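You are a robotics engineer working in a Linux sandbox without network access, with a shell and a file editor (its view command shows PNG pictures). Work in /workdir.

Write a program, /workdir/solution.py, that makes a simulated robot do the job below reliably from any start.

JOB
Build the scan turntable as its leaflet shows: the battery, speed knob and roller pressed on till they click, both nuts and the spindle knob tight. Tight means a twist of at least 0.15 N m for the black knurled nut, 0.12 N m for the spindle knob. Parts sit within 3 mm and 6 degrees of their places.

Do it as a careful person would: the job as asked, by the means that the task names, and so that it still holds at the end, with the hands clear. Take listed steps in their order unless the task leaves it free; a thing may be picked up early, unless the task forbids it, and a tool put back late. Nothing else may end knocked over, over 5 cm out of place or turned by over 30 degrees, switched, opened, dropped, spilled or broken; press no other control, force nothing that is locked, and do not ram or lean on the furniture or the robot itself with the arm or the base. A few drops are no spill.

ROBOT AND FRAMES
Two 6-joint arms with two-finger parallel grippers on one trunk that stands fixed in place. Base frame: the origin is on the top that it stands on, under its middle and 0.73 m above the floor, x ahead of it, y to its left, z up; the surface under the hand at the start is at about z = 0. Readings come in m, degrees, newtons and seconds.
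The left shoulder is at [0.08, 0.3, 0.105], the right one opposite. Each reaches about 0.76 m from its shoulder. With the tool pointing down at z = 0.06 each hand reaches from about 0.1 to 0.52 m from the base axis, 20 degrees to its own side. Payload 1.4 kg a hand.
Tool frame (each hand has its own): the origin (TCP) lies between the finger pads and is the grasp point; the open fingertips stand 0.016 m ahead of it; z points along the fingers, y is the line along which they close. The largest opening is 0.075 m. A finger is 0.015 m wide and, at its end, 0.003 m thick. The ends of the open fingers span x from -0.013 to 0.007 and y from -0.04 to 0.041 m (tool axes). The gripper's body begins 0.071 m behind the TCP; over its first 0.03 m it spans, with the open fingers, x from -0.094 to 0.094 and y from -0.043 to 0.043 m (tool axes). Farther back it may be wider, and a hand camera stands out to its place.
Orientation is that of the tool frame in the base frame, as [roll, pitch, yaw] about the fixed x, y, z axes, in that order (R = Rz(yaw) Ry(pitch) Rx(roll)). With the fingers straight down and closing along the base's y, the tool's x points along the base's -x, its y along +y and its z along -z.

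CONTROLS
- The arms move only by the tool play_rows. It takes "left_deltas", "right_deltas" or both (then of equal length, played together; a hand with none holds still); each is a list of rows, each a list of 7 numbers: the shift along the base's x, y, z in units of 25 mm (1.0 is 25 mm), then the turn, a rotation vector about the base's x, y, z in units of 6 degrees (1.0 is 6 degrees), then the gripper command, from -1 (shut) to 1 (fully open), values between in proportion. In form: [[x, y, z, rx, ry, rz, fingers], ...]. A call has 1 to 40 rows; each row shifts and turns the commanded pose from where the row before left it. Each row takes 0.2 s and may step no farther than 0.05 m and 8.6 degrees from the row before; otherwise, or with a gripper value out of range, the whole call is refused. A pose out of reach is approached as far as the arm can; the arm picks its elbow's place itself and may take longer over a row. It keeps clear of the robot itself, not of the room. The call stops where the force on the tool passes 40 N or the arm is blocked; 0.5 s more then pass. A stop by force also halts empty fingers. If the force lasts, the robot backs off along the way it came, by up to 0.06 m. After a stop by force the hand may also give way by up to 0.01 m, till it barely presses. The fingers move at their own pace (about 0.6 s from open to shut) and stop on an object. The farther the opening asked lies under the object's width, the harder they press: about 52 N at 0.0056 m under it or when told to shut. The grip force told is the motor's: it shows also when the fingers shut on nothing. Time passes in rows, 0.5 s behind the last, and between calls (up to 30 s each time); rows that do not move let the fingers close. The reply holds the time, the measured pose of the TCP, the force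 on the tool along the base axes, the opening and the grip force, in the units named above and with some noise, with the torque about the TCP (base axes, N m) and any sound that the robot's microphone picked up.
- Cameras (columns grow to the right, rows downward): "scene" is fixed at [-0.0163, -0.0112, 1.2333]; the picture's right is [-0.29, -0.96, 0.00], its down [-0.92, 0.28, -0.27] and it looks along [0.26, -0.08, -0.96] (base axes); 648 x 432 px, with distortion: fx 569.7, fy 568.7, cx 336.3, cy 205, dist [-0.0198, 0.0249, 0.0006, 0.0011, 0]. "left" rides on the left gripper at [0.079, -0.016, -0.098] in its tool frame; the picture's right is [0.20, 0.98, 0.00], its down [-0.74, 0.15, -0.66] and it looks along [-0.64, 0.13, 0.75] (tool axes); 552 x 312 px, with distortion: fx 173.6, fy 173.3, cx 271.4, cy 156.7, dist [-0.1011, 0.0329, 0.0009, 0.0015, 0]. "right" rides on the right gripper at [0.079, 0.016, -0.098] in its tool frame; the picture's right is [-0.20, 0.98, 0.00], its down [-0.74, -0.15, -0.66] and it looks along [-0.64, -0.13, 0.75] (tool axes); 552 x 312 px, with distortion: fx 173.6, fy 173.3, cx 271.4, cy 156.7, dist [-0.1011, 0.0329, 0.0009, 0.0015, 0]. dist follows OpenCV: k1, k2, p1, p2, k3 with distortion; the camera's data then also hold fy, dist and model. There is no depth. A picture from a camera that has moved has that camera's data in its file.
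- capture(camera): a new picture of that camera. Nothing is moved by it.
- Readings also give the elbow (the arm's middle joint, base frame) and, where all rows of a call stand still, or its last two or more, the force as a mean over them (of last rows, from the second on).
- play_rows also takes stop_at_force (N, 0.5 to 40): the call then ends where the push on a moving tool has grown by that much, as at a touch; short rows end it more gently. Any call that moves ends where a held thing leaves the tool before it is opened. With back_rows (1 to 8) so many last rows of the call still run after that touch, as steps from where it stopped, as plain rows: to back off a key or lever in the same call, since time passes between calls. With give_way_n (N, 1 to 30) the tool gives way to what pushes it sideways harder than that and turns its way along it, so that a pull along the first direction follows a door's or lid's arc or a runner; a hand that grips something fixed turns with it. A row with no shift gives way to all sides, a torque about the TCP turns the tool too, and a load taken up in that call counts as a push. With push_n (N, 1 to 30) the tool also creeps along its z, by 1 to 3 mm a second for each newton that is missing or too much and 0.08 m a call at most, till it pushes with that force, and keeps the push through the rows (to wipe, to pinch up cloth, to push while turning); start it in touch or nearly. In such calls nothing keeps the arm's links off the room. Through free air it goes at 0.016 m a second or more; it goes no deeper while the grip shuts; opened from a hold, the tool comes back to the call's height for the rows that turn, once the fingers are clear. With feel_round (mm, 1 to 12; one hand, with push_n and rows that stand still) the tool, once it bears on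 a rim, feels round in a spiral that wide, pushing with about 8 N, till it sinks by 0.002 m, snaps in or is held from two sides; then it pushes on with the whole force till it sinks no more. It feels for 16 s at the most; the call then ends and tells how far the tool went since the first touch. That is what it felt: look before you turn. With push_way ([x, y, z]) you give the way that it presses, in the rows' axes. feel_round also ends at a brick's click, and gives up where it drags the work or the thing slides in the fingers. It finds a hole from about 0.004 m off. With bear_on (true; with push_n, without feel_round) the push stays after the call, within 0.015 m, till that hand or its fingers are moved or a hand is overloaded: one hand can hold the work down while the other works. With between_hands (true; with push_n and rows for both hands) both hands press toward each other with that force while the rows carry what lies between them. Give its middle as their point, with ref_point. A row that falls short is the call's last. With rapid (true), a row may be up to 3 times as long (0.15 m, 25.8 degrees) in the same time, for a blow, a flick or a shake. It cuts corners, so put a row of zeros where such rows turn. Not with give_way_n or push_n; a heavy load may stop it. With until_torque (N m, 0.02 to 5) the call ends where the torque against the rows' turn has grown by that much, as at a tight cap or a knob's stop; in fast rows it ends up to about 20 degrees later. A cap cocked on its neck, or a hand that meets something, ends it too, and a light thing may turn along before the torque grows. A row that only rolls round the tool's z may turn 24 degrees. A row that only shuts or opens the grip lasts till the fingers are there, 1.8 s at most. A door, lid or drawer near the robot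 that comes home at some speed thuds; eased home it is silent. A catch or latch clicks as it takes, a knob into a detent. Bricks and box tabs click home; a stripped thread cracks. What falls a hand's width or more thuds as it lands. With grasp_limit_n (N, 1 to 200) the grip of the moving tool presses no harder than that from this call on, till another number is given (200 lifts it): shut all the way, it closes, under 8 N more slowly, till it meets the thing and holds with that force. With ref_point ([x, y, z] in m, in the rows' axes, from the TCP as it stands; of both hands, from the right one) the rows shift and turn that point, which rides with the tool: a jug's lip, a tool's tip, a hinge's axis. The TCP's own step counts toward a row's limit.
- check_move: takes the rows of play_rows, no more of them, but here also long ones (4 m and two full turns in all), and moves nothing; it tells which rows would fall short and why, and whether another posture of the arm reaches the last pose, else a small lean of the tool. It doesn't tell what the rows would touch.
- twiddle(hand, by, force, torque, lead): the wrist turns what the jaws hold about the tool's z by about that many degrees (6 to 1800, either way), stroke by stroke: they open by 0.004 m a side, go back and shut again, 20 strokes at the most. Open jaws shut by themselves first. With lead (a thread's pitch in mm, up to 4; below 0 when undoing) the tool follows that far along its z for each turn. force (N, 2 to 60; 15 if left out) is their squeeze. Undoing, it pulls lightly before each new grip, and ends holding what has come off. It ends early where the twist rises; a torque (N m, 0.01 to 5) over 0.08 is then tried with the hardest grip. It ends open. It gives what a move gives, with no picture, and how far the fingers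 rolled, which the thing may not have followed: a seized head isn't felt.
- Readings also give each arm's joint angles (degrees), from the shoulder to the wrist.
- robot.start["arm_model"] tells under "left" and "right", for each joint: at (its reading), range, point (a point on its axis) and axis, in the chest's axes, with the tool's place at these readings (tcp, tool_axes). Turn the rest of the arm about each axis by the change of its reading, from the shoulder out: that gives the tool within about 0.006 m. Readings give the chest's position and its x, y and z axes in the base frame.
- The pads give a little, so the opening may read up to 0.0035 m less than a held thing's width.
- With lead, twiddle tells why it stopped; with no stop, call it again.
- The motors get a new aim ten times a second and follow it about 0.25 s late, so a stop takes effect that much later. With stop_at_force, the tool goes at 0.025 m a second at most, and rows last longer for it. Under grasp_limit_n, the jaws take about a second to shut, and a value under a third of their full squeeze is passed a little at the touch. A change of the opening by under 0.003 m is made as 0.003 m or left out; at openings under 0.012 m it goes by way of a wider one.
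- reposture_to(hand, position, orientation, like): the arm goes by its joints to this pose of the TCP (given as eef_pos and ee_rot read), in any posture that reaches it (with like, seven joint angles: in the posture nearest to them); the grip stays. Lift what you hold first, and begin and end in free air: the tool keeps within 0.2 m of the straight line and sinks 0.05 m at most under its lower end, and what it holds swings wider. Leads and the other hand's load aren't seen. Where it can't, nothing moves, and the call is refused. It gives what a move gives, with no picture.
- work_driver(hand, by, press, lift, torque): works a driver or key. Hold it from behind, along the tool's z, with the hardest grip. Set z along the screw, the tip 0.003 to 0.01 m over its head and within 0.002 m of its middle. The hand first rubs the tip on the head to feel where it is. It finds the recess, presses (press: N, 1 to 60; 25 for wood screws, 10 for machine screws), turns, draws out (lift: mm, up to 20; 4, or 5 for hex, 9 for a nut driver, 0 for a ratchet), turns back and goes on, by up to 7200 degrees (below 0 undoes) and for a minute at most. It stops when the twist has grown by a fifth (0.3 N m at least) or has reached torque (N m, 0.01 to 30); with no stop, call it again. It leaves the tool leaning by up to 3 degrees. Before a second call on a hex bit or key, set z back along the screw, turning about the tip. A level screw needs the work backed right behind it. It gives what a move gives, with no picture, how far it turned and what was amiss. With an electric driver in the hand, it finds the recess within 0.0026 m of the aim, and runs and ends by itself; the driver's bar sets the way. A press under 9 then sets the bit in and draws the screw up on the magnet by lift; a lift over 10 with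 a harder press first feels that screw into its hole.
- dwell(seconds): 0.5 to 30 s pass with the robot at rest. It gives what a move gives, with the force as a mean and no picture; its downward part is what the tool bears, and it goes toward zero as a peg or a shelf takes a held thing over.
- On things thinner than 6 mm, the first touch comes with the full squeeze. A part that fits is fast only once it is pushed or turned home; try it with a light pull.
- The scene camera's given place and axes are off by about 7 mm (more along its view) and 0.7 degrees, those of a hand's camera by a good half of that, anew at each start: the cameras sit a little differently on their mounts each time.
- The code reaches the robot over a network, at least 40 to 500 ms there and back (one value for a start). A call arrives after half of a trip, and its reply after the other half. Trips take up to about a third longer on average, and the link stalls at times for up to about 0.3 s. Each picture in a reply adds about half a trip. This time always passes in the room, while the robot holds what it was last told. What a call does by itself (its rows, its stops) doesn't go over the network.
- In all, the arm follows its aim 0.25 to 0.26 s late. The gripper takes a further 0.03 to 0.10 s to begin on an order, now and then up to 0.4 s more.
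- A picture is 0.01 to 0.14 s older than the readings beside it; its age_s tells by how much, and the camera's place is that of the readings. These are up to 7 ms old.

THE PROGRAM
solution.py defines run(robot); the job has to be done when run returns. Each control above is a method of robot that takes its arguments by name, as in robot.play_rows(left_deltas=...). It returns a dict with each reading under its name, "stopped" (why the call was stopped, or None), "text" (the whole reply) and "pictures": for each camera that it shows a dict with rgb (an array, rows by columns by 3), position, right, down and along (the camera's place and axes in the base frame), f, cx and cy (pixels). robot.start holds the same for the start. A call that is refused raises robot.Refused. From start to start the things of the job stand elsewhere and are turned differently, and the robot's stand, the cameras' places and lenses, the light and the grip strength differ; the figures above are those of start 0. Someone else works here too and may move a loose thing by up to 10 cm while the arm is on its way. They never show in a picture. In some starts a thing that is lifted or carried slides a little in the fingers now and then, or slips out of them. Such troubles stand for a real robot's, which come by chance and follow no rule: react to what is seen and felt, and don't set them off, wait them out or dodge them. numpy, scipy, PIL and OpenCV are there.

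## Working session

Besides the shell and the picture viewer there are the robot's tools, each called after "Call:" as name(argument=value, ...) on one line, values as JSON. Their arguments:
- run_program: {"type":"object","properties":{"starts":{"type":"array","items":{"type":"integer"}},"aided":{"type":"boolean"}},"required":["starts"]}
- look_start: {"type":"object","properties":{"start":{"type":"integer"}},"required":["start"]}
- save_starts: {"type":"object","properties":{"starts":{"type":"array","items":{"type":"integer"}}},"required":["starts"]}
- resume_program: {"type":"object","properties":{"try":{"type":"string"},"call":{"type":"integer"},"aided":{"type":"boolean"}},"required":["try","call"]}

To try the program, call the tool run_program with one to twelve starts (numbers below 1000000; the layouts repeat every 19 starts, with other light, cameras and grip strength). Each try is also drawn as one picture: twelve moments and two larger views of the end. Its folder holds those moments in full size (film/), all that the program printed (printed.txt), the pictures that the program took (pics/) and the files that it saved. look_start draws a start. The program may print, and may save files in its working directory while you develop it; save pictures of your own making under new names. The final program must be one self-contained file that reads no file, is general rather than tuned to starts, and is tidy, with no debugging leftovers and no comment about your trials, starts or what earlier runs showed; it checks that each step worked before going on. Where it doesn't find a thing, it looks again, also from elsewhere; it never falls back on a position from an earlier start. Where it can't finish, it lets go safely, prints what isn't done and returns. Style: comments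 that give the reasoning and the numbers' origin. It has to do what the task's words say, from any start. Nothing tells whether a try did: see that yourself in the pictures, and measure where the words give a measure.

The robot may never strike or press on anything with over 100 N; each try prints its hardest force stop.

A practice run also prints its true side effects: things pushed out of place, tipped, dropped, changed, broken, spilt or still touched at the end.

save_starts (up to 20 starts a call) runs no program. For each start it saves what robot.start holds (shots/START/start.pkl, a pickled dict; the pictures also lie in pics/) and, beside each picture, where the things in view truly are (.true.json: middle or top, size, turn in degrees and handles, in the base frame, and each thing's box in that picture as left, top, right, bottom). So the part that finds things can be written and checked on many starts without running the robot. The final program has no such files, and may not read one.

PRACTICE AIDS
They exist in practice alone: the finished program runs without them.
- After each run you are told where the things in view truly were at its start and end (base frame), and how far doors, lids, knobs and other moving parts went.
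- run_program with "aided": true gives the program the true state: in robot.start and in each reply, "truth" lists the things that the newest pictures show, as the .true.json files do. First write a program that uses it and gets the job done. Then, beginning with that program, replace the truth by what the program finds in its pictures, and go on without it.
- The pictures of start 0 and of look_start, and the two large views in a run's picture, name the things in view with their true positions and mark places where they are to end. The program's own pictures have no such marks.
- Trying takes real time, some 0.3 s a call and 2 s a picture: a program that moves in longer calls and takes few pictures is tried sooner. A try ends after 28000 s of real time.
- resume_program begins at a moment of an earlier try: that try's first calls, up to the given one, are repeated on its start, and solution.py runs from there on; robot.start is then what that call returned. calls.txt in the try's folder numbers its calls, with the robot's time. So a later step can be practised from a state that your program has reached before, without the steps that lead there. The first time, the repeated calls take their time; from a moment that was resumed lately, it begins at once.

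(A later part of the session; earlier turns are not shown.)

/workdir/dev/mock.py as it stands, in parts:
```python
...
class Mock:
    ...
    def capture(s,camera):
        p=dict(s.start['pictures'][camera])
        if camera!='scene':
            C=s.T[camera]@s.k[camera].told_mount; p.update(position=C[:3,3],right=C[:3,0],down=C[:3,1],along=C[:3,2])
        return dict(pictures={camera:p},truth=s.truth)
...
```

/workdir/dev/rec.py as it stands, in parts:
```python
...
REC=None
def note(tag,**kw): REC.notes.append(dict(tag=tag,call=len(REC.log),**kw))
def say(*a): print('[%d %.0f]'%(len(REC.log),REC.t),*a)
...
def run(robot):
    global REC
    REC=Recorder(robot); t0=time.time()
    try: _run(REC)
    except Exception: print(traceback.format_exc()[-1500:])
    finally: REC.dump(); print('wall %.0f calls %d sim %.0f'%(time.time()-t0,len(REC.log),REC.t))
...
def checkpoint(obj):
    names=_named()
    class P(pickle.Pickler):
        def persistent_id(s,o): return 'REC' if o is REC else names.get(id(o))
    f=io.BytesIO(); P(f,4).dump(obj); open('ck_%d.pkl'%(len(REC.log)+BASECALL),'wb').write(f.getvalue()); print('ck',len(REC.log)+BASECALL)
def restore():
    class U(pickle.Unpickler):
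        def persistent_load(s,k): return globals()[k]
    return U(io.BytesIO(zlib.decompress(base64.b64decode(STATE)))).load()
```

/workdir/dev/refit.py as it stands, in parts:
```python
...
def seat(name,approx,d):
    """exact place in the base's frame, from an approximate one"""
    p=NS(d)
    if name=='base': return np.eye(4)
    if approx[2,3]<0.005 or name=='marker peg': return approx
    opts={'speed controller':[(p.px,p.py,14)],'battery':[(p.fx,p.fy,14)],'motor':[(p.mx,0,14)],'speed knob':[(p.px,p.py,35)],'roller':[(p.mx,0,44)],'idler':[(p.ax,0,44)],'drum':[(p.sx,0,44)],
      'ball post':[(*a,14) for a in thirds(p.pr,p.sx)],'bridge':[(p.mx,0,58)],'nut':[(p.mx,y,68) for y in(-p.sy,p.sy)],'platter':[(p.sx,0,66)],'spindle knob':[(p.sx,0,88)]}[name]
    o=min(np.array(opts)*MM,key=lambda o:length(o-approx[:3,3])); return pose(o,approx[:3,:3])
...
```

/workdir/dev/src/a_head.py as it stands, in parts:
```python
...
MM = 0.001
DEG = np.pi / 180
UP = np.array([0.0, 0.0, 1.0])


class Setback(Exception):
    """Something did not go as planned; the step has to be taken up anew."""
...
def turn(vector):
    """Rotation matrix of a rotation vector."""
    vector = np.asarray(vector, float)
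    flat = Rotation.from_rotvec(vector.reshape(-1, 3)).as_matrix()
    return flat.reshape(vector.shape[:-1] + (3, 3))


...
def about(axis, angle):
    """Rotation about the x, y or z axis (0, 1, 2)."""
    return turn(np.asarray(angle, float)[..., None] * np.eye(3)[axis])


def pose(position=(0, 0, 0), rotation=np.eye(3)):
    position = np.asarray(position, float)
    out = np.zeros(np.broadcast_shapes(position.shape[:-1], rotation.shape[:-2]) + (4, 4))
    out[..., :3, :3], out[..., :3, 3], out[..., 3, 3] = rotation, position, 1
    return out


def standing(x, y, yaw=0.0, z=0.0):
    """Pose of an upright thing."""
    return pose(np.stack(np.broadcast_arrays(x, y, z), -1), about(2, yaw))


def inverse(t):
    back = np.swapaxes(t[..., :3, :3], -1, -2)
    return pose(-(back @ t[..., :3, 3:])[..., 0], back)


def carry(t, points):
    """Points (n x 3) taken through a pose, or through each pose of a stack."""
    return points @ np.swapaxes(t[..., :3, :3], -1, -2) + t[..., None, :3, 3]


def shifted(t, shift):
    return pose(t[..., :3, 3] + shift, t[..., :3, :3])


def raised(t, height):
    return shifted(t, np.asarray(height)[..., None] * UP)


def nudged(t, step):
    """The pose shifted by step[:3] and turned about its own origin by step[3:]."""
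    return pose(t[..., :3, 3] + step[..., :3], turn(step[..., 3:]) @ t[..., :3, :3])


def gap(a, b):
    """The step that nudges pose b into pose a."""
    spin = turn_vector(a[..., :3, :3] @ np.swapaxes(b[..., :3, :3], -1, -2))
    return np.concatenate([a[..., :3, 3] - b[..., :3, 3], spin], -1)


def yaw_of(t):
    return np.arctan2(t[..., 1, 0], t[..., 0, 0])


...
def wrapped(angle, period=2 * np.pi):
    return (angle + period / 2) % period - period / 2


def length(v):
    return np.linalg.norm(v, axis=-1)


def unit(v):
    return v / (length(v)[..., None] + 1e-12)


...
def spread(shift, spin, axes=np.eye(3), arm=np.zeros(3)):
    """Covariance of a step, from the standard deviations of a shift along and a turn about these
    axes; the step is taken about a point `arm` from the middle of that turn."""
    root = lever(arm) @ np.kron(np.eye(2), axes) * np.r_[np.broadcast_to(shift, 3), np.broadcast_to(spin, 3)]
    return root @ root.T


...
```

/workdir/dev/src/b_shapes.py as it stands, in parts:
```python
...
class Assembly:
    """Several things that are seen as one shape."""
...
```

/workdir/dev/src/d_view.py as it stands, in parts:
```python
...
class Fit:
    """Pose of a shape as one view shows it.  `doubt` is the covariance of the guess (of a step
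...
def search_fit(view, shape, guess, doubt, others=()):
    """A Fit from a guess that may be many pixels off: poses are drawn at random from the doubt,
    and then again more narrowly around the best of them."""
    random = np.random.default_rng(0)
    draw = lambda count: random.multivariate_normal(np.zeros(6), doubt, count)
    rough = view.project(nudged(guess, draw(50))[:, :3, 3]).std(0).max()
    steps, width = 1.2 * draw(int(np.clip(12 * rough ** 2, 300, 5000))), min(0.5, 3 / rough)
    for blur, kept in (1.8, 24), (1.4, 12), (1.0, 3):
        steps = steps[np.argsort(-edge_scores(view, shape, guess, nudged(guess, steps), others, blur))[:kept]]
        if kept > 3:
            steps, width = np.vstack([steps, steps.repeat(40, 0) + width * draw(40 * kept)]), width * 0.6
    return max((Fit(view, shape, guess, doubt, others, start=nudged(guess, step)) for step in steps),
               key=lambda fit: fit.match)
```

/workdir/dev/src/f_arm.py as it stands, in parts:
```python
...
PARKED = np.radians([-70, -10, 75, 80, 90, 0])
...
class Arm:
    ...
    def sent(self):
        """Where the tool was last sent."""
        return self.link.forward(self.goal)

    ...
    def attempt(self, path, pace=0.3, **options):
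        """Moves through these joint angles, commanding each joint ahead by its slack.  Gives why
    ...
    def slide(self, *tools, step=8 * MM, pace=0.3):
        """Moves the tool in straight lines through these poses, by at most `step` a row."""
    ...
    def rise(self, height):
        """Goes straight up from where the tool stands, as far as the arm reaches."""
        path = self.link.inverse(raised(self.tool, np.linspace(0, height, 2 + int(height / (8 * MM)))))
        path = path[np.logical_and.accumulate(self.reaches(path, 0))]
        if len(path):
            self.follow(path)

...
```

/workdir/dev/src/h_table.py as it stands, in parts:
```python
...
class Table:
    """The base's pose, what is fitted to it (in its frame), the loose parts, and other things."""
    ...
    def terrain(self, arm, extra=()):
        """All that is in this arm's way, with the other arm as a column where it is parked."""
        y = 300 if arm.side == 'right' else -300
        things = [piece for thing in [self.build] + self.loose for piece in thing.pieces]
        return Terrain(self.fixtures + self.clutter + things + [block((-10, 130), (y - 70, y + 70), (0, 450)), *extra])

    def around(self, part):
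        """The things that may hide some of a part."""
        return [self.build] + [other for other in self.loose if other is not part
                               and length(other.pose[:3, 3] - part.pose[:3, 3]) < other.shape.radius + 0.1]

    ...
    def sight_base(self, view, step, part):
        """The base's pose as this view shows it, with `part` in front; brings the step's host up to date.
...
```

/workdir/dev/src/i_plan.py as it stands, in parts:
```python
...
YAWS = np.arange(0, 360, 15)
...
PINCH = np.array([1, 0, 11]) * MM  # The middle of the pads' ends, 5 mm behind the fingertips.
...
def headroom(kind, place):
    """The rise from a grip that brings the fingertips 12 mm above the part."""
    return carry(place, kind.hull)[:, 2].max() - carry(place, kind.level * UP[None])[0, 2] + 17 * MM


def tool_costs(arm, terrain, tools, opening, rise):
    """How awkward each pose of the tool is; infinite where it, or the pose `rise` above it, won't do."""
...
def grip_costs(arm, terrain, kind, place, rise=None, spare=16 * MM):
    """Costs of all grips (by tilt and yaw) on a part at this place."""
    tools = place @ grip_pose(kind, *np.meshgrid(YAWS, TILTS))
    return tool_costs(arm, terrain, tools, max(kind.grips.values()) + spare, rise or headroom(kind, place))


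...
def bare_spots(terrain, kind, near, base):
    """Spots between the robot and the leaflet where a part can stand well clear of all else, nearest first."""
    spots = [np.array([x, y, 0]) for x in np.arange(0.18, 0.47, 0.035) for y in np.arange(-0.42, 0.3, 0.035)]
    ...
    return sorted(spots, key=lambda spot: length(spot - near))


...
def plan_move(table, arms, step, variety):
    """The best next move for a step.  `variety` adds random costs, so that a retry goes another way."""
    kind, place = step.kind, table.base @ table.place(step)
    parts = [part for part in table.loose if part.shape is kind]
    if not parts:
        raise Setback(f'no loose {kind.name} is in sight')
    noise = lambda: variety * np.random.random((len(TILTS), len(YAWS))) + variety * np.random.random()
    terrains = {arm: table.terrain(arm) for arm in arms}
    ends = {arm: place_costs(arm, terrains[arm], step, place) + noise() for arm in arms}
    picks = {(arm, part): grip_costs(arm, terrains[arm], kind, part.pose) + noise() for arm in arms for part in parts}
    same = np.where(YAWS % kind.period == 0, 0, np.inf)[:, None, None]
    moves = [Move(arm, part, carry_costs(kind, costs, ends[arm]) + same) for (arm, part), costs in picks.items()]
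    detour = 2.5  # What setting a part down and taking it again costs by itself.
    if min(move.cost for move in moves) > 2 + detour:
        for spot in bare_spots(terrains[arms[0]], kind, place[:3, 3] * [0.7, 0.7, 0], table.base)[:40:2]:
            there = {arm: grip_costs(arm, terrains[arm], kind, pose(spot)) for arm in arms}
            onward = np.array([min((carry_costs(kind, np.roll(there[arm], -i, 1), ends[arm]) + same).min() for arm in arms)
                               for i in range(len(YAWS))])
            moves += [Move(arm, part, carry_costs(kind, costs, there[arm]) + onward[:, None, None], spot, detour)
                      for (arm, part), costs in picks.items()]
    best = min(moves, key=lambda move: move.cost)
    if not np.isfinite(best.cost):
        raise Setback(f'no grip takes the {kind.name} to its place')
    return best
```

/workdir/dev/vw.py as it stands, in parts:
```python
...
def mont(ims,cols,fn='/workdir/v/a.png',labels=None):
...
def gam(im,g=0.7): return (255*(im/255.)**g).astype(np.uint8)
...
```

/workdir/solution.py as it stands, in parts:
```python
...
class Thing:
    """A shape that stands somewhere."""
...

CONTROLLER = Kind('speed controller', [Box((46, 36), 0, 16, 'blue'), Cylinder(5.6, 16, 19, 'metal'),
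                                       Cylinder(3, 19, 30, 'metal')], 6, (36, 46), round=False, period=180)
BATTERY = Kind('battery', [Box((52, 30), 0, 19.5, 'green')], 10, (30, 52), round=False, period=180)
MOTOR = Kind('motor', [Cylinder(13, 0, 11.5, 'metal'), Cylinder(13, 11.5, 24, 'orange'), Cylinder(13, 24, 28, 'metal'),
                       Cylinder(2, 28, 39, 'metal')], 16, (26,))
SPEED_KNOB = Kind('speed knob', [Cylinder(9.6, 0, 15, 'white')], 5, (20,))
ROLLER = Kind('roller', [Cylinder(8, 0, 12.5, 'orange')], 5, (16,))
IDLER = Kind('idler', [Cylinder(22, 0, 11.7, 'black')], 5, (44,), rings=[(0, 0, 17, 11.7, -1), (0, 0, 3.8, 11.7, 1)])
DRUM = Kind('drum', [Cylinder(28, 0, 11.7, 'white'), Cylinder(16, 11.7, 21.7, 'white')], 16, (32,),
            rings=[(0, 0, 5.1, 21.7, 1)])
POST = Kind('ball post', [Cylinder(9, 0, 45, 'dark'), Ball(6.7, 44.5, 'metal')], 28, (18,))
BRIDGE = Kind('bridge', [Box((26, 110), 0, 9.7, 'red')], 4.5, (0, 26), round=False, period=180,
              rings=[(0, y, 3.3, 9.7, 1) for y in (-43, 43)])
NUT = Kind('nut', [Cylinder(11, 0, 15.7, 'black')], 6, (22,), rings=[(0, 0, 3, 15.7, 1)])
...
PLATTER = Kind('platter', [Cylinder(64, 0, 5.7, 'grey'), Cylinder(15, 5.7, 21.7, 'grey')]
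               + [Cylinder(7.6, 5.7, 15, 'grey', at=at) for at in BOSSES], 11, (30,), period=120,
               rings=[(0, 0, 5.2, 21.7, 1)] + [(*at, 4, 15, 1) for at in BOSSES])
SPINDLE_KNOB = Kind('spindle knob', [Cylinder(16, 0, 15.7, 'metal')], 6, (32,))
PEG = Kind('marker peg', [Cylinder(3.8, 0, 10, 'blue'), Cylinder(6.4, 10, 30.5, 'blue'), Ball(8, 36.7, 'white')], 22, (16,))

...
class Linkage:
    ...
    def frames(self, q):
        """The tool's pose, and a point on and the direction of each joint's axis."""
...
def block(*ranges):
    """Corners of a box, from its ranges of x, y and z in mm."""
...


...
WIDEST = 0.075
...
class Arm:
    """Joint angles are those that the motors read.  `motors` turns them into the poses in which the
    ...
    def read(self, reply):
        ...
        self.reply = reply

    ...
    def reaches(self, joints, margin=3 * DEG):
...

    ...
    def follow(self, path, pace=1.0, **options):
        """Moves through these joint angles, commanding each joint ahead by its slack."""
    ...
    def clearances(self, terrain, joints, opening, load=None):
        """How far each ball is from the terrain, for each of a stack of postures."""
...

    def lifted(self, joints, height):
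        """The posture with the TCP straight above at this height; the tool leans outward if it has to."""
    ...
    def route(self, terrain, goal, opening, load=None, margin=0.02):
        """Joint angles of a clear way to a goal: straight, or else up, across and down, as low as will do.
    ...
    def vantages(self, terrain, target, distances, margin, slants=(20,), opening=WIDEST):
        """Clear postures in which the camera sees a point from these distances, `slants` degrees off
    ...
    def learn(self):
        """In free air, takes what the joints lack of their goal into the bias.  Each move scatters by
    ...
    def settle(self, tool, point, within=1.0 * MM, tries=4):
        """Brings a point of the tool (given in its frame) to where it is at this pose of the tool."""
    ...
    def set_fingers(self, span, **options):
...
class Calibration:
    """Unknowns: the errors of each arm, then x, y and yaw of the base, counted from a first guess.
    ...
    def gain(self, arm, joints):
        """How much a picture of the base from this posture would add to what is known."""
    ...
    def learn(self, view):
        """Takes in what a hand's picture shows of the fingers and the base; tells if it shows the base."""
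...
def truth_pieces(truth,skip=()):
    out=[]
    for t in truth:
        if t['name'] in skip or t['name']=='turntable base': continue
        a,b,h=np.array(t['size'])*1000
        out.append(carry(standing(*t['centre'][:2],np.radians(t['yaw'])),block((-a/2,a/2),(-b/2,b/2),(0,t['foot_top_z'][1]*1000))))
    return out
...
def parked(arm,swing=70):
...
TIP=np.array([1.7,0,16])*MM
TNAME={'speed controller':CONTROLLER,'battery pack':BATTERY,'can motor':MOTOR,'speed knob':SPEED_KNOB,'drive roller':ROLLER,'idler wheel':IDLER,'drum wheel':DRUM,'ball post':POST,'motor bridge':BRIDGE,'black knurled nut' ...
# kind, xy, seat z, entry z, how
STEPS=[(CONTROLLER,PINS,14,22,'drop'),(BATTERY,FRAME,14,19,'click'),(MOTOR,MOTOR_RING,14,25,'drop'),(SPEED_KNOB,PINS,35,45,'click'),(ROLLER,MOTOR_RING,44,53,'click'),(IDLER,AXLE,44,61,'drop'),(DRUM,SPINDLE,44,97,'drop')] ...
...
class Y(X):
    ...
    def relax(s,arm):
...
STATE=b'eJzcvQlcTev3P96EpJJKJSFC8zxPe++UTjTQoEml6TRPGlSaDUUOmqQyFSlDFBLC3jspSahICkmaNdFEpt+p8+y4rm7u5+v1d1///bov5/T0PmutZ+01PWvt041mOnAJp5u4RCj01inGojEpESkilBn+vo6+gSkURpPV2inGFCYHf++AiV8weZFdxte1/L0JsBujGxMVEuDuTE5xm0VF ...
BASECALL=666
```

```bash
cd /workdir/dev; sed -i 's/np.random.random((len(TILTS), len(YAWS))) + variety \* np.random.random()/RANDOM.random((len(TILTS), len(YAWS))) + variety * RANDOM.random()/' src/i_plan.py
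python - <<'EOF'
p='src/a_head.py'; s=open(p).read()
s=s.replace("UP = np.array([0.0, 0.0, 1.0])\n","UP = np.array([0.0, 0.0, 1.0])\nRANDOM = np.random.default_rng(0)\n"); open(p,'w').write(s)
p='src/d_view.py'; s=open(p).read()
s=s.replace("    random = np.random.default_rng(0)\n    draw = lambda count: random.multivariate_normal","    draw = lambda count: RANDOM.multivariate_normal"); open(p,'w').write(s)
EOF
cat > src/j_hand.py <<'EOF'


# ---------------------------------------------------------------------------
# Holding, inserting and tightening a part.
# ---------------------------------------------------------------------------

class Hold:
    """A part between the fingers; `grip` is its pose in the tool frame."""

    def __init__(self, arm, part):
        self.arm, self.kind, self.width = arm, part.shape, arm.opening
        self.grip = inverse(arm.tool) @ part.pose
        self.grip[1, 3] -= carry(self.grip, self.kind.level * UP[None])[0, 1]  # The fingers have centred it.

    @property
    def thing(self):
        return Thing(self.kind, self.arm.tool @ self.grip)

    @property
    def load(self):
        return carry(self.grip, self.kind.hull)

    @property
    def lost(self):
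        return self.arm.opening < self.width - 4 * MM

    def see(self, view, others):
        """Measures how the part sits in the fingers now.  It can slide along the pads and pivot between them."""
        tool, guess = self.arm.tool, self.thing.pose
        axes, arm = tool[:3, :3], guess[:3, 3] - carry(tool, PINCH[None])[0]
        fit = Fit(view, self.kind, guess, spread(np.array([1, 0.4, 1]) * MM, np.array([0.7, 1.5, 0.8]) * DEG, axes, arm), others)
        m0 = fit.match  # DEV
        if fit.match < 0.8:
            doubt = spread(np.array([3, 0.5, 4]) * MM, np.array([1.5, 7, 2]) * DEG, axes, arm)
            slid = search_fit(view, self.kind, guess, doubt, others)
            fit = slid if slid.match > fit.match + 0.08 else fit
        note('held', kind=self.kind, cam=view.pose, tool=tool, w=self.arm.opening, pose=fit.pose, guess=guess, match=fit.match, m0=m0)  # DEV
        if fit.match < 0.3 or self.lost:
            raise Setback(f'the {self.kind.name} is not in the fingers as it was')
        self.grip = inverse(tool) @ fit.pose


class Insertion:
    """Brings a held part from above its place into it.

    The fits are tighter than the arm is exact, the pins have flat tops, and friction stops the arm
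    from sliding under load.  So the part is set on lightly, and lifted and set on elsewhere if it
    did not go in.  `errors` are guesses of how far the part truly is from where it is reckoned; each
    miss makes some of them less likely, and the next try goes where most of the rest agree."""

    PUSH = 11 * MM  # A command this far below the part presses it with 4 to 10 N.

    def __init__(self, table, hold, step, turn):
        self.table, self.hold, self.arm, self.step, self.turn = table, hold, hold.arm, step, turn
        self.drift = np.zeros(2)  # How far the part lands from where it is sent.
        self.arm.sounds = ''
        self.arm.learn()
        sight = self.look()
        # A single camera is least sure along its line of sight; one guess in four is a wild one.
        draws = RANDOM.normal(size=(3000, 4)) * RANDOM.choice([1, 1, 1, 2.2], (3000, 1))
        self.errors = 0.45 * MM * draws[:, :3] + 1.2 * MM * draws[:, 3:] * sight
        self.odds = np.full(len(draws), 1 / len(draws))

    def look(self):
        """Measures the part and its seat in one picture; gives the line of sight in the seat's frame."""
        view = self.arm.look()
        self.hold.see(view, [self.table.build])
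        self.seat = self.table.sight_base(view, self.step, self.hold.thing) @ self.table.place(self.step, self.turn)
        tool = self.tool_for(np.zeros(2), self.step.seat)
        joints = self.arm.link.inverse(np.array([tool, self.tool_for(np.zeros(2), self.step.top + 5 * MM)]))
        if not np.all(self.arm.reaches(joints, 0)) or self.arm.clearances(
                self.table.terrain(self.arm), joints[0], self.arm.opening).min() < -1.5 * MM:
            raise Setback(f'the {self.hold.kind.name} cannot be fitted as it is held')
        return unit(self.seat[:3, :3].T @ (view.eye - self.hold.thing.pose[:3, 3]))

    def tool_for(self, spot, height, lean=np.zeros(3)):
        """The tool's pose that sets the part's foot this far off the seat's middle and above the table."""
        return self.seat @ pose([*(spot - self.drift), height - self.step.seat], turn(lean)) @ inverse(self.hold.grip)

    def where(self):
        """The foot's offset from the seat's middle, and its height above the table, as reckoned."""
        return (inverse(self.seat) @ self.hold.thing.pose)[:3, 3] + self.step.seat * UP

    @property
    def height(self):
        return self.where()[2] + self.odds @ self.errors[:, 2]

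    @property
    def clicked(self):
        return 'snap' in self.arm.sounds

    def peck(self, spot, depth, trust):
        """Lifts the part and lowers it at a spot.  A little swing to the side in between makes every
        joint come from the same side each time, so that the drift repeats and can be allowed for."""
        over = self.tool_for(spot, self.step.top + 5 * MM)
        over = raised(over, max(0.0, self.arm.sent[2, 3] - over[2, 3]))
        side = 2 * MM * self.arm.link.frames(self.arm.joints)[2][1]
        lift = raised(self.arm.sent, over[2, 3] - self.arm.sent[2, 3])
        self.arm.slide(lift, shifted(over, side), over, self.tool_for(spot, depth), step=5 * MM)
        self.drift += trust * (self.where()[:2] - spot)
        note('peck', spot=spot, at=self.where(), h=self.height, F=self.arm.force, up=self.arm.held_up, depth=depth)  # DEV

    def chances(self, spots, play):
        """For each spot and each guess, the chance that the part goes in there."""
        return 0.9 / (1 + (length(spots[..., None, :] + self.errors[:, :2]) / play) ** 4)

    def best_spot(self):
        spots = -RANDOM.choice(self.errors[:, :2], 200, p=self.odds)
        return spots[np.argmax(self.chances(spots, self.step.play + 0.3 * MM) @ self.odds)]

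    def missed(self, at):
        """Most misses end on the rim, and so tell the error in height; some wedge higher or lower."""
        on_rim = np.exp(-0.5 * ((at[2] + self.errors[:, 2] - self.step.rim) / (0.6 * MM)) ** 2) + 0.03
        self.odds *= (1 - self.chances(at[:2], self.step.play)) * on_rim
        self.odds /= self.odds.sum()

    def rock(self, spot):
        """Wobbles the part under the push, to free it where it has wedged."""
        depth = self.where()[2] - self.PUSH
        ways = [np.array([np.cos(a), np.sin(a)]) for a in np.arange(9) * np.pi / 4]
        tools = [self.tool_for(spot + 1.5 * MM * way, depth, 2 * DEG * np.array([-way[1], way[0], 0])) for way in ways]
        self.arm.slide(*tools, self.tool_for(spot, depth))

    def sink(self, goal):
        """Lowers a part that has gone in; tells whether it came down to this height."""
        spot, rocks = self.where()[:2], 0
        for _ in range(14):
            if self.arm.held_up < 0.6 * self.PUSH:
                self.arm.slide(self.tool_for(spot, self.where()[2] - 1.2 * self.PUSH), step=4 * MM)
            elif self.height > goal + 1.5 * MM and rocks < 3 and not self.clicked:
                self.rock(spot)
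                rocks += 1
            else:
                break
            note('sink', at=self.where(), h=self.height, F=self.arm.force, up=self.arm.held_up, rocks=rocks)  # DEV
        return self.height < goal + 3 * MM

    def press(self, idle):
        """Presses till the catch clicks.  The catches take some 16 N; at 28 N the fingers slide."""
        for _ in range(4):
            push = self.arm.force[2] - idle
            if self.clicked or push > 22:
                break
            further = min(25 * MM, (24 - push) * max(self.arm.held_up, 5 * MM) / max(push, 3))
            deeper = raised(self.arm.sent, -further)
            self.arm.slide(deeper, deeper, deeper, step=4 * MM)
            note('press', at=self.where(), h=self.height, F=self.arm.force, up=self.arm.held_up, snap=self.clicked)  # DEV
        return self.clicked or self.height < self.step.seat + 0.5 * MM

    def run(self):
        step = self.step
        self.peck(np.zeros(2), step.top + 4 * MM, 0.8)  # In the air, to learn the drift.
        idle = self.arm.force[2]
        if step.finish == 'screw':
            # A thread takes a nut in by only 3 mm; to tell that, its top is felt first.
            self.peck(4 * MM * (self.seat[:3, :3].T @ self.arm.tool[:3, 1])[:2], step.rim - self.PUSH, 0.3)
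            self.missed(self.where())
        entry = 1.7 * MM if step.finish == 'screw' else min(3.5 * MM, (step.rim - step.seat) / 2)
        for count in range(1, 31):
            self.peck(self.best_spot(), step.rim - self.PUSH, 0.35)
            landed = self.where()
            if self.clicked:
                return
            if self.height < step.rim - entry:
                if step.finish == 'screw':
                    return
                if step.finish == 'click' and self.sink(step.seat + 3 * MM) and self.press(idle):
                    return
                if step.finish is None and self.sink(step.seat):
                    return
            else:
                self.missed(landed)
            if count % 4 == 0:
                # The part may have shifted in the fingers, or the base on the table.
                self.arm.slide(raised(self.arm.sent, self.arm.held_up + step.top + 6 * MM - self.where()[2]))
                self.look()
                self.odds = self.odds ** 0.7 / (self.odds ** 0.7).sum()
        raise Setback(f'the {self.hold.kind.name} does not go into its place')


def tighten(table, hold, step, turn):
    """Screws down a part that sits on its thread, by strokes about the thread's axis.  The tool
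    mostly leans, so the robot's own twiddling, which turns about the tool's axis, would not do."""
    arm, kind = hold.arm, hold.kind
    pitch, tight = 1 * MM, 0.27  # N m: well over the 0.15 asked for, as the reading is good to 0.06.
    start = inverse(table.base) @ hold.thing.pose
    depth = start[2, 3]

    def tools(base, angles, height):
        """The tool's poses with the part turned by these angles from how it was set on."""
        return base @ standing(*table.place(step)[:2, 3], turn + angles, height) @ inverse(hold.grip)

    angles = np.arange(70, -71, -5) * DEG
    base = table.sight_base(arm.look(), step, hold.thing)
    fine = np.isfinite(tool_costs(arm, table.terrain(arm), tools(base, angles, step.seat), hold.width + 10 * MM, 8 * MM))
    middle = len(angles) // 2
    first = middle + 1 - np.logical_and.accumulate(fine[middle::-1]).sum()
    angles = angles[first:middle + np.logical_and.accumulate(fine[middle:]).sum()]
    if len(angles) < 6:
        raise Setback(f'there is no room to turn the {kind.name}')
    stroke, turned, idle = angles[middle - first:], 0.0, []
    for count in itertools.count(1):
        height = max(step.seat, depth - pitch * turned / (2 * np.pi))
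        arm.span = 0.0
        path = arm.link.inverse(tools(base, stroke, height - 2 * MM))
        stop = arm.attempt([arm.goal, *path], 0.8, until_torque=0.2)
        twist = lambda: arm.torque[2] - np.clip(np.median(idle or [0.1]), 0, 0.3)
        reached = wrapped(yaw_of(inverse(base) @ hold.thing.pose) - turn)
        note('stroke', stop=stop, T=arm.torque[2], F=arm.force, reached=reached, at=(inverse(base @ table.place(step)) @ hold.thing.pose)[:3, 3], w=arm.opening)  # DEV
        if hold.lost:
            raise Setback(f'the {kind.name} is not on its thread')
        if stop or twist() > 0.1:
            # Near the end the twist grows by 0.012 N m a degree.
            for angle in np.arange(reached - 4 * DEG, max(angles[-1], reached - 30 * DEG), -4 * DEG):
                if twist() < tight:
                    arm.slide(tools(base, angle, height - 1 * MM))
                    note('creep', T=arm.torque[2], angle=angle)  # DEV
            if twist() >= tight:
                return
        else:
            idle.append(arm.torque[2])
        turned += stroke[0] - reached
        if turned > 10 * 2 * np.pi or count > 80:  # The threads have about six turns.
            raise Setback(f'the {kind.name} does not get tight')
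        arm.span, stroke = hold.width + 10 * MM, angles
        back = np.r_[reached, angles[angles > reached][::-1]]
        arm.follow([arm.goal, *arm.link.inverse(tools(base, back, height))], 0.8)
        arm.learn()
        if count % 5 == 0:
            base = table.sight_base(arm.look(), step, Thing(kind, table.base @ table.place(step)))
EOF
cat > src/k_job.py <<'EOF'


# ---------------------------------------------------------------------------
# The job.
# ---------------------------------------------------------------------------

OVER_PARTS = 0.085  # With the TCP this high, the fingers pass over any loose part, wherever it is.


class Job:
    def __init__(self, robot):
        self.robot, self.arms = robot, [Arm(robot, side) for side in ('left', 'right')]
        self.table = self.hold = None
        self.done = 0

    def travel(self, arm, goal):
        """Takes an arm to these joint angles, with the other one parked."""
        for other in self.arms:
            if other is not arm:
                self.park(other)
        self.cross(arm, goal)

    def cross(self, arm, goal):
        if not arm.reaches(goal, 0):
            raise Setback(f'the {arm.side} arm cannot reach there')
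        terrain = self.table.terrain(arm)
        loaded = self.hold and self.hold.arm is arm
        way, lack = arm.route(terrain, goal, self.hold.load) if loaded else arm.route(terrain, goal, floor=OVER_PARTS)
        if lack > 3 * MM: say('route lacks', round(lack * 1e3))  # DEV
        if lack > 0.02:
            raise Setback(f'the {arm.side} arm has no clear way')
        arm.follow(way, 0.8 if loaded else 1.0)

    def park(self, arm):
        if length(arm.goal - PARKED) > 5 * DEG:
            self.cross(arm, PARKED)

    def calibrate(self):
        """Has each hand look at the base from the postures that tell most about the arm's errors."""
        calibration = Calibration(self.arms, self.table.base)
        for arm in self.arms:
            seen = 0
            for _ in range(14):
                # Until the first pictures are in, the hand may be 2 cm from where it is reckoned.
                distances, margin = ((0.25, 0.29, 0.33), 0.03) if seen < 2 else ((0.18, 0.23, 0.29), 0.015)
                target = raised(self.table.base, 0.02)[:3, 3]
                terrain = self.table.terrain(arm, [block((0, 600), (-700, 700), (0, 55))])
                postures, cameras = arm.vantages(terrain, target, distances, margin)
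                steep = RANDOM.permutation(postures[unit(cameras[:, :3, 3] - target)[:, 2] > 0.5])
                self.travel(arm, max(steep[:60], key=lambda joints: calibration.gain(arm, joints)))
                seen += calibration.learn(arm.look())
                self.table.base = calibration.base()
                if seen == 8:
                    break
            else:
                raise Setback(f'the {arm.side} hand does not recognise the base')

    def pick(self, move):
        arm, part, kind = move.arm, move.part, move.part.shape
        arm.span = min(WIDEST, move.width + 18 * MM)
        self.travel(arm, arm.link.inverse(raised(part.pose @ move.grip, headroom(kind, part.pose))))
        arm.learn()
        others, spin = self.table.around(part), 0.01 * DEG if kind.period == 15 else 3 * DEG
        doubt = spread(np.array([4, 4, 1.5]) * MM, [0.3 * DEG, 0.3 * DEG, spin])
        view = arm.look()  # DEV
        fit = search_fit(view, kind, part.pose, doubt, others)
        note('hover', kind=kind, cam=view.pose, tool=arm.tool, w=arm.opening, pose=fit.pose, guess=part.pose, match=fit.match)  # DEV
        if fit.match < 0.5:
            self.table.loose.remove(part)
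            raise Setback(f'the {kind.name} is not where it was seen')
        arm.slide(raised(fit.pose @ move.grip, 1 * MM))
        arm.settle(PINCH, 1.3 * MM)
        # The second view comes from another side, and so mends the first one's error in depth.
        view = arm.look()  # DEV
        fit = Fit(view, kind, fit.pose, fit.doubt + spread(0.5 * MM, 0.2 * DEG), others)
        note('low', kind=kind, cam=view.pose, tool=arm.tool, w=arm.opening, pose=fit.pose, match=fit.match)  # DEV
        part.pose = fit.pose
        arm.set_fingers(0)
        # The pads give by up to 3.5 mm.
        if not -4.5 * MM < arm.opening - move.width < 2.5 * MM:
            arm.set_fingers(move.width + 18 * MM)
            raise Setback(f'the fingers did not close on the {kind.name}')
        self.hold = Hold(arm, part)
        self.table.loose.remove(part)
        arm.rise(15 * MM)

    def bring(self, place):
        """Takes the held part to this pose."""
        self.travel(self.hold.arm, self.hold.arm.link.inverse(place @ inverse(self.hold.grip)))
        if self.hold.lost:
            raise Setback(f'the {self.hold.kind.name} slipped out')

    def let_go(self):
        hold, arm, self.hold = self.hold, self.hold.arm, None
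        clear = headroom(hold.kind, hold.thing.pose)
        arm.relax()
        arm.set_fingers(hold.width + 12 * MM)
        arm.rise(clear)

    def set_down(self, place):
        arm = self.hold.arm
        self.bring(raised(place, 20 * MM))
        arm.learn()
        self.hold.see(arm.look(), [self.table.build])
        arm.slide(raised(place, 2 * MM) @ inverse(self.hold.grip))
        for _ in range(4):
            if arm.held_up < 4 * MM:
                arm.slide(raised(arm.sent, -4 * MM))
        stands = self.hold.thing.pose
        self.table.loose.append(Thing(self.hold.kind, standing(*stands[:2, 3], yaw_of(stands))))
        self.let_go()

    def inspect(self, arm, step, place):
        """Looks whether the part that the hand has just left sits in its place."""
        view = arm.look()
        base = self.table.sight_base(view, step, Thing(step.kind, self.table.base @ place))
        doubt = spread(np.array([0.5, 0.5, 3]) * MM, 1.5 * DEG)
        fit = search_fit(view, step.kind, base @ place, doubt, [Thing(Assembly(self.table.fitted), base)])
        off = gap(fit.pose, base @ place)
        note('inspect', kind=step.kind, cam=view.pose, tool=arm.tool, w=arm.opening, pose=fit.pose, off=off, match=fit.match, count=fit.count, place=place)  # DEV
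        return fit.pose if fit.match > 0.3 else None

    def fit(self, step, turn):
        hold = self.hold
        self.bring(raised(self.table.base @ self.table.place(step, turn), step.top - step.seat + 10 * MM))
        Insertion(self.table, hold, step, turn).run()
        if step.finish == 'screw':
            self.hold = None  # It must not be lifted any more.
            tighten(self.table, hold, step, turn)
            self.hold = hold
        self.let_go()
        place = self.table.place(step, turn)
        self.inspect(hold.arm, step, place)
        self.table.fitted.append(Thing(step.kind, place))

    def recover(self):
        """Sets down what is still held, and brings the hands clear."""
        if self.hold and not self.hold.lost:
            arm, hold = self.hold.arm, self.hold
            arm.rise(self.hold.kind.height + 0.03)
            terrain = self.table.terrain(arm)
            for spot in bare_spots(terrain, hold.kind, hold.thing.pose[:3, 3], self.table.base):
                places = standing(*spot[:2], YAWS * DEG)
                costs = tool_costs(arm, terrain, places @ inverse(hold.grip), hold.width + 12 * MM, 0.025)
                if costs.min() < 6:
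                    self.set_down(places[np.argmin(costs)])
                    break
        self.hold = None
        for arm in self.arms:
            if length(arm.goal - PARKED) > 5 * DEG:
                arm.relax()
                arm.set_fingers(max(arm.span, arm.opening + 10 * MM))
                arm.rise(0.03)
                self.park(arm)

    def work(self, step):
        setbacks = 0
        for _ in range(10):
            try:
                self.survey()
                move = plan_move(self.table, self.arms, step, 0.4 * setbacks)
                note('move', kind=step.kind, arm=move.arm.side, cost=move.cost, spot=move.spot, grip=move.grip, turn=move.turn, pose=move.part.pose)  # DEV
                self.pick(move)
                if move.spot is None:
                    return self.fit(step, move.turn)
                self.set_down(pose(move.spot, about(2, move.turn)))
            except Setback as setback:
                print(f'Taking up the {step.kind.name} anew: {setback}.')
                note('setback', text=str(setback), tb=traceback.format_exc())  # DEV
                setbacks += 1
                self.recover()
        raise Setback(f'the {step.kind.name} could not be fitted')

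    def run(self):
        for arm in self.arms:
            arm.follow([arm.lifted(arm.joints, 0.22), PARKED], 1.0)
        self.table = Table(self.find_base())
        self.calibrate()
        for step in STEPS:
            self.work(step)
            self.done += 1
        for arm in self.arms:
            self.park(arm)


def run(robot):
    Job(robot).run()
EOF
cat > y1.py <<'EOF'
TNAME={'speed controller':CONTROLLER,'battery pack':BATTERY,'can motor':MOTOR,'speed knob':SPEED_KNOB,'drive roller':ROLLER,'idler wheel':IDLER,'drum wheel':DRUM,'ball post':POST,'motor bridge':BRIDGE,'black knurled nut':NUT,'scan platter':PLATTER,'spindle knob':SPINDLE_KNOB,'marker peg':PEG}
class DevJob(Job):
    """truth instead of the detector; a line of print for each step"""
    def truth(s):
        for a in s.arms:
            if s.table: s.park(a)
        s.robot.capture(camera='scene'); return s.robot.truth
    def find_base(s):
        b=[t for t in s.truth() if t['name']=='turntable base'][0]; return standing(*b['centre'][:2],np.radians(b['yaw']))
    def survey(s):
        T=s.truth(); note('truth',truth=T); T=[t for t in T if t['name'] in TNAME]
        if not hasattr(s,'first'): s.first=True; T=T+[t for t in s.robot.start['truth'] if t['name'] in TNAME and not any(length(np.subtract(t['centre'],u['centre']))<0.005 for u in T)]
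        b=inverse(s.table.base)
        T=[t for t in T if t['foot_top_z'][0]<0.02 and np.any(np.abs(carry(b,np.array([t['centre']]))[0,:2])>[.125,.07])]
        for t in T:
            k=TNAME[t['name']]; same=[o for o in s.table.loose if o.shape is k]
            if t['tilt']>5: s.table.clutter.append(carry(pose([*t['centre'][:2],0]),block((-25,25),(-25,25),(0,t['foot_top_z'][1]*1e3)))); continue
            if not any(length(o.pose[:2,3]-t['centre'][:2])<0.012 for o in same):
                gone=[o for o in same if length(o.pose[:2,3]-t['centre'][:2])<0.11 and not any(length(o.pose[:2,3]-u['centre'][:2])<0.012 for u in T)]
                if gone: s.table.loose.remove(gone[0]); say('moved',k.name)
                s.table.loose.append(Thing(k,standing(*t['centre'][:2],np.radians(t['yaw']))))
    def work(s,step):
        checkpoint(s); n=len(REC.notes); c=len(REC.log)
        try: super().work(step)
        finally: print(summary(step,REC.notes[n:],len(REC.log)-c,c+BASECALL))
    def run(s):
        if not s.table: return super().run()
        for step in STEPS[s.done:LAST]: s.work(step); s.done+=1
        s.truth()
def summary(step,N,calls,c):
    g=lambda t:[n for n in N if n['tag']==t]; o='%d %s %s c%d p%d'%(c,step.kind.name[-6:],''.join(n['arm'][0] for n in g('move')),calls,len(g('peck'))-1)
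    if g('sink'): o+=' r%d'%g('sink')[-1]['rocks']
    if step.finish=='click': o+=' snap' if g('press') and g('press')[-1]['snap'] else ' NOSNAP'
    if g('stroke'): o+=' s%d T%.2f'%(len(g('stroke')),(g('creep') or g('stroke'))[-1]['T'])
    if g('inspect'): i=g('inspect')[-1]; o+=' m%.2f z%.1f'%(i['match'],i['off'][2]*1e3)
    return o
LAST=99
def run(robot):
    s=restore() if STATE else DevJob(robot); s.robot=robot
    for a in s.arms: a.robot=robot
    s.run()
EOF
cat > build.py <<'EOF'
"""build.py [extra files...] [ck file] [NAME=value] -> ../solution.py ; 'final' alone builds without the recorder and the DEV lines"""
import sys,glob,base64,zlib,re
src=''.join(open(f).read() for f in sorted(glob.glob('/workdir/dev/src/*.py')))
if sys.argv[1:]==['final']: src=''.join(l for l in src.splitlines(True) if not l.rstrip().endswith('# DEV'))
else:
    ck=[f for f in sys.argv[1:] if f.endswith('.pkl')]
    src+=''.join('\n\n'+open('/workdir/dev/'+f).read() for f in sys.argv[1:] if f.endswith('.py'))+open('/workdir/dev/rec.py').read()
    src+=''.join(a+'\n' for a in sys.argv[1:] if '=' in a)
    src+='STATE=%r\nBASECALL=%d\n'%((base64.b64encode(zlib.compress(open(ck[0],'rb').read())),int(re.findall(r'ck_(\d+)',ck[0])[0])) if ck else (None,0))
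compile(src,'solution.py','exec'); open('/workdir/solution.py','w').write(src); print(len(src.splitlines()),'lines')
EOF
python - <<'EOF'
p='src/k_job.py'; s=open(p).read()
s=s.replace("view = arm.look()  # DEV","view = arm.look()"); open(p,'w').write(s)
p='rec.py'; s=open(p).read()
s=s.replace("def note(tag,**kw): REC.notes.append(dict(tag=tag,call=len(REC.log),**kw))","""def _plain(v):
    if isinstance(v,Shape): return getattr(v,'name','base')
    if isinstance(v,(list,tuple)): return [_plain(x) for x in v]
    return v.copy() if isinstance(v,np.ndarray) else v
def note(tag,**kw): REC.notes.append(dict(tag=tag,call=len(REC.log),**{k:_plain(v) for k,v in kw.items()}))""").replace("; print('ck',len(REC.log)+BASECALL)","").replace("[-1500:]","[-700:]")
open(p,'w').write(s)
EOF
python build.py y1.py
```

```text
1704 lines
```

```bash
cd /workdir/dev; cat > mock.py <<'EOF'
"""kinematic stand-in with perfect sight, to catch crashes and planning gaps before a real run"""
import os; os.environ['OMP_NUM_THREADS']='1'; os.environ['OPENBLAS_NUM_THREADS']='1'
import sys,pickle,json,glob,numpy as np
sys.path.insert(0,'/workdir'); import importlib; S=importlib.import_module('solution')
class F:
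    def __init__(s,view,shape,guess,doubt,*a,**k): s.pose,s.doubt,s.match,s.count=guess,doubt,.9,100
S.Fit=S.search_fit=F; S.Calibration.learn=lambda s,v:True; S.checkpoint=lambda o:0
G=dict(w=0,ins=None,turn=0)
def wrap(cls,name,before):
    f=getattr(cls,name)
    def g(s,*a,**k): before(s,*a); return f(s,*a,**k)
    setattr(cls,name,g)
def on_pick(s,move):
    G.update(w=move.width-.002,ins=None,turn=0); M.truth[:]=[t for t in M.truth if np.hypot(*(np.array(t['centre'][:2])-move.part.pose[:2,3]))>.01]
wrap(S.Job,'pick',on_pick); wrap(S.Insertion,'run',lambda s:G.update(ins=s,n=0)); wrap(S.Insertion,'peck',lambda s,*a:G.update(n=G['n']+1)); wrap(S.Job,'let_go',lambda s:G.update(ins=None))
class Mock:
    Refused=ValueError
    def __init__(s,st):
        s.start=pickle.load(open(f'/workdir/shots/{st}/start.pkl','rb')); s.truth=[]
        for f in sorted(glob.glob(f'/workdir/shots/{st}/pics/*.true.json'))[::-1]: s.truth+=[t for t in json.load(open(f))['things'] if not any(t['centre']==u['centre'] for u in s.truth)]
        b=[t for t in s.truth if 'base' in t['name']][0]; s.r=dict(s.start); s.start['truth']=[]
        for n,k in S.TNAME.items():   # the lists are cut at 16: put what is missing on free spots
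            for _ in range(sum(st.kind is k for st in S.STEPS)-sum(t['name']==n for t in s.truth)):
                p=max(([x,y] for x in np.arange(.15,.45,.03) for y in np.arange(-.5,.2,.03)),key=lambda p:min(np.hypot(p[0]-t['centre'][0],p[1]-t['centre'][1])-max(t['size'][:2])*.6 for t in s.truth))
                s.truth.append(dict(name=n,centre=p+[0],yaw=0,tilt=0,foot_top_z=[0,.02],size=[.02]*3))
        s.k={d:S.Arm(s,d) for d in('left','right')}; s.T={d:a.tool for d,a in s.k.items()}
    def play_rows(s,**kw):
        s.r['heard']=None; s.r['stopped']=None
        for d in s.T:
            if d+'_deltas' not in kw: continue
            for row in kw[d+'_deltas']:
                st=np.array(row[:6])*np.repeat([.025,6*S.DEG],3); assert S.length(st[:3])<=.05 and S.length(st[3:])<=8.6*S.DEG,row
                s.T[d]=S.nudged(s.T[d],st); s.r[d+'_opening']=max(G['w'],(row[6]+1)/2*.075)
                if row[6]==-1 and 'until_torque' in kw: G['turn']-=st[5]
            T=s.T[d]; I=G['ins']; f=0
            if I:
                floor=I.step.rim if G['n']<3 else I.step.rim-.003 if I.step.finish=='screw' and not G['turn'] else I.step.seat
                pen=max(0,floor-(T@I.hold.grip)[2,3]); T=S.raised(T,pen); f=pen*600
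                if f>16: s.r['heard']='snap'
            s.r[d+'_wrist_force']=[0,0,f]; s.r[d+'_ft_torque']=[0,0,.05+.5*(G['turn']>38)]
            s.r[d+'_eef_pos']=T[:3,3]; s.r[d+'_ee_rot']=S.Rotation.from_matrix(T[:3,:3]).as_euler('xyz',degrees=True); s.r[d+'_joint angles']=np.insert(np.degrees(s.k[d].motors.inverse(T)),2,0); s.__dict__.setdefault('M',{})[d]=T
        return dict(s.r,pictures={})
    def capture(s,camera):
        p=dict(s.start['pictures'][camera])
        if camera!='scene':
            C=s.M[camera]@s.k[camera].told_mount; p.update(position=C[:3,3],right=C[:3,0],down=C[:3,1],along=C[:3,2])
        return dict(pictures={camera:p},truth=s.truth)
if __name__=='__main__':
    os.chdir('/tmp'); S.SLACK=S.SLACK*0
    for st in sys.argv[1:]: print('== start',st); M=Mock(int(st)); S.run(M)
EOF
time python mock.py 17
```

```text
== start 17
36 roller r c18 p2 r0 m0.90 z0.0
54 attery l c19 p2 r0 snap m0.90 z0.0
[81 0] route lacks 4
73 motor l c18 p2 r0 m0.90 z0.0
Taking up the speed knob anew: no grip takes the speed knob to its place.
Taking up the speed knob anew: no grip takes the speed knob to its place.
Taking up the speed knob anew: no grip takes the speed knob to its place.
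Taking up the speed knob anew: no grip takes the speed knob to its place.
Taking up the speed knob anew: no grip takes the speed knob to its place.
Taking up the speed knob anew: no grip takes the speed knob to its place.
Taking up the speed knob anew: no grip takes the speed knob to its place.
Taking up the speed knob anew: no grip takes the speed knob to its place.
Taking up the speed knob anew: no grip takes the speed knob to its place.
Taking up the speed knob anew: no grip takes the speed knob to its place.
91 d knob  c11 p-1 NOSNAP
Traceback (most recent call last):
  File "/workdir/solution.py", line 1689, in run
    try: _run(REC)
         ~~~~^^^^^
  File "/workdir/solution.py", line 1659, in run
    s.run()
    ~~~~~^^
  File "/workdir/solution.py", line 1645, in run
    if not s.table: return super().run()
                           ~~~~~~~~~~~^^
  File "/workdir/solution.py", line 1609, in run
    self.work(step)
    ~~~~~~~~~^^^^^^
  File "/workdir/solution.py", line 1642, in work
    try: super().work(step)
         ~~~~~~~~~~~~^^^^^^
  File "/workdir/solution.py", line 1601, in work
    raise Setback(f'the {step.kind.name} could not be fitted')
solution.Setback: the speed knob could not be fitted

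wall 10 calls 102 sim 0
real	0m10.738s
user	0m10.288s
sys	0m0.231s
```

```bash
cd /workdir/dev; python - <<'EOF'
p='src/h_table.py'; s=open(p).read()
s=s.replace("block((-10, 130), (y - 70, y + 70), (0, 450))","block((10, 110), (y - 50, y + 50), (0, 450))"); open(p,'w').write(s)
EOF
cat > t31.py <<'EOF'
from lib import *
exec(open('y1.py').read().split('class')[0])
class Rb:
    def __init__(s,st): s.start=pickle.load(open(f'/workdir/shots/{st}/start.pkl','rb'))
def truth(st):
    T=[]
    for f in sorted(__import__('glob').glob(f'/workdir/shots/{st}/pics/*.true.json'))[::-1]: T+=[t for t in json.load(open(f))['things'] if not any(t['centre']==u['centre'] for u in T)]
    return T
if __name__=='__main__':
  for st in range(19):
    T=truth(st); b=[t for t in T if 'base' in t['name']][0]; tb=Table(standing(*b['centre'][:2],np.radians(b['yaw']))); r=Rb(st); arms=[Arm(r,d) for d in('left','right')]
    tb.loose=[Thing(TNAME[t['name']],standing(*t['centre'][:2],np.radians(t['yaw']))) for t in T if t['name'] in TNAME]; ter={a:tb.terrain(a) for a in arms}; o=[]
    for p in tb.loose:
        c=[(grip_costs(a,ter[a],p.shape,p.pose)+np.where(np.isin(YAWS,list(p.shape.grips)),0,np.inf)).min() for a in arms]
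        if min(c)>2.2: o.append('%s(%.0f,%.0f) %.1f %.1f'%(p.shape.name,*(p.pose[:2,3]*1e3),*c))
    print(st,len(tb.loose),b['centre'][:2],b['yaw'],o)
EOF
python t31.py
```

```text
0 15 [0.411, -0.223] -89.0 ['bridge(99,-70) inf inf', 'marker peg(174,-319) 3.5 inf']
1 15 [0.4, -0.063] -93.0 []
2 15 [0.407, -0.095] -90.0 ['idler(564,163) 2.8 inf']
3 15 [0.355, -0.084] -92.0 []
4 15 [0.407, -0.045] -90.0 ['ball post(139,-302) inf inf']
5 15 [0.407, -0.045] -90.0 []
6 15 [0.403, 0.0] 88.0 ['motor(154,257) inf 3.2']
7 15 [0.407, -0.059] -74.0 []
8 15 [0.44, -0.065] -90.0 ['ball post(147,-250) 3.0 inf']
9 15 [0.403, 0.002] -85.0 ['idler(554,240) 3.0 inf']
10 15 [0.407, -0.095] -90.0 ['ball post(144,-293) 4.7 inf']
11 15 [0.407, -0.045] -90.0 []
12 15 [0.396, -0.008] -88.0 []
13 15 [0.375, -0.063] -98.0 ['ball post(141,-370) inf inf']
14 15 [0.407, -0.045] -90.0 ['idler(601,217) 3.7 inf']
15 15 [0.407, -0.245] -90.0 ['idler(605,41) 2.3 inf', 'roller(141,-276) inf inf']
16 15 [0.439, -0.145] -94.0 ['speed controller(160,-291) inf inf', 'marker peg(149,-235) 2.5 inf']
17 15 [0.411, -0.149] -90.0 ['speed knob(139,-240) 3.1 inf']
18 15 [0.401, -0.058] -94.0 ['ball post(139,-267) 5.5 inf']
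```

```bash
cd /workdir/dev; python - <<'EOF'
from lib import *
ims=[]
for st in 0,4,13,16:
    ims.append(cv2.resize(gam(pickle.load(open(f'/workdir/shots/{st}/start.pkl','rb'))['pictures']['scene']['rgb'],.8),None,fx=1.15,fy=1.15))
mont(ims,2,labels=[0,4,13,16])
EOF
```

```text
(no output)
```

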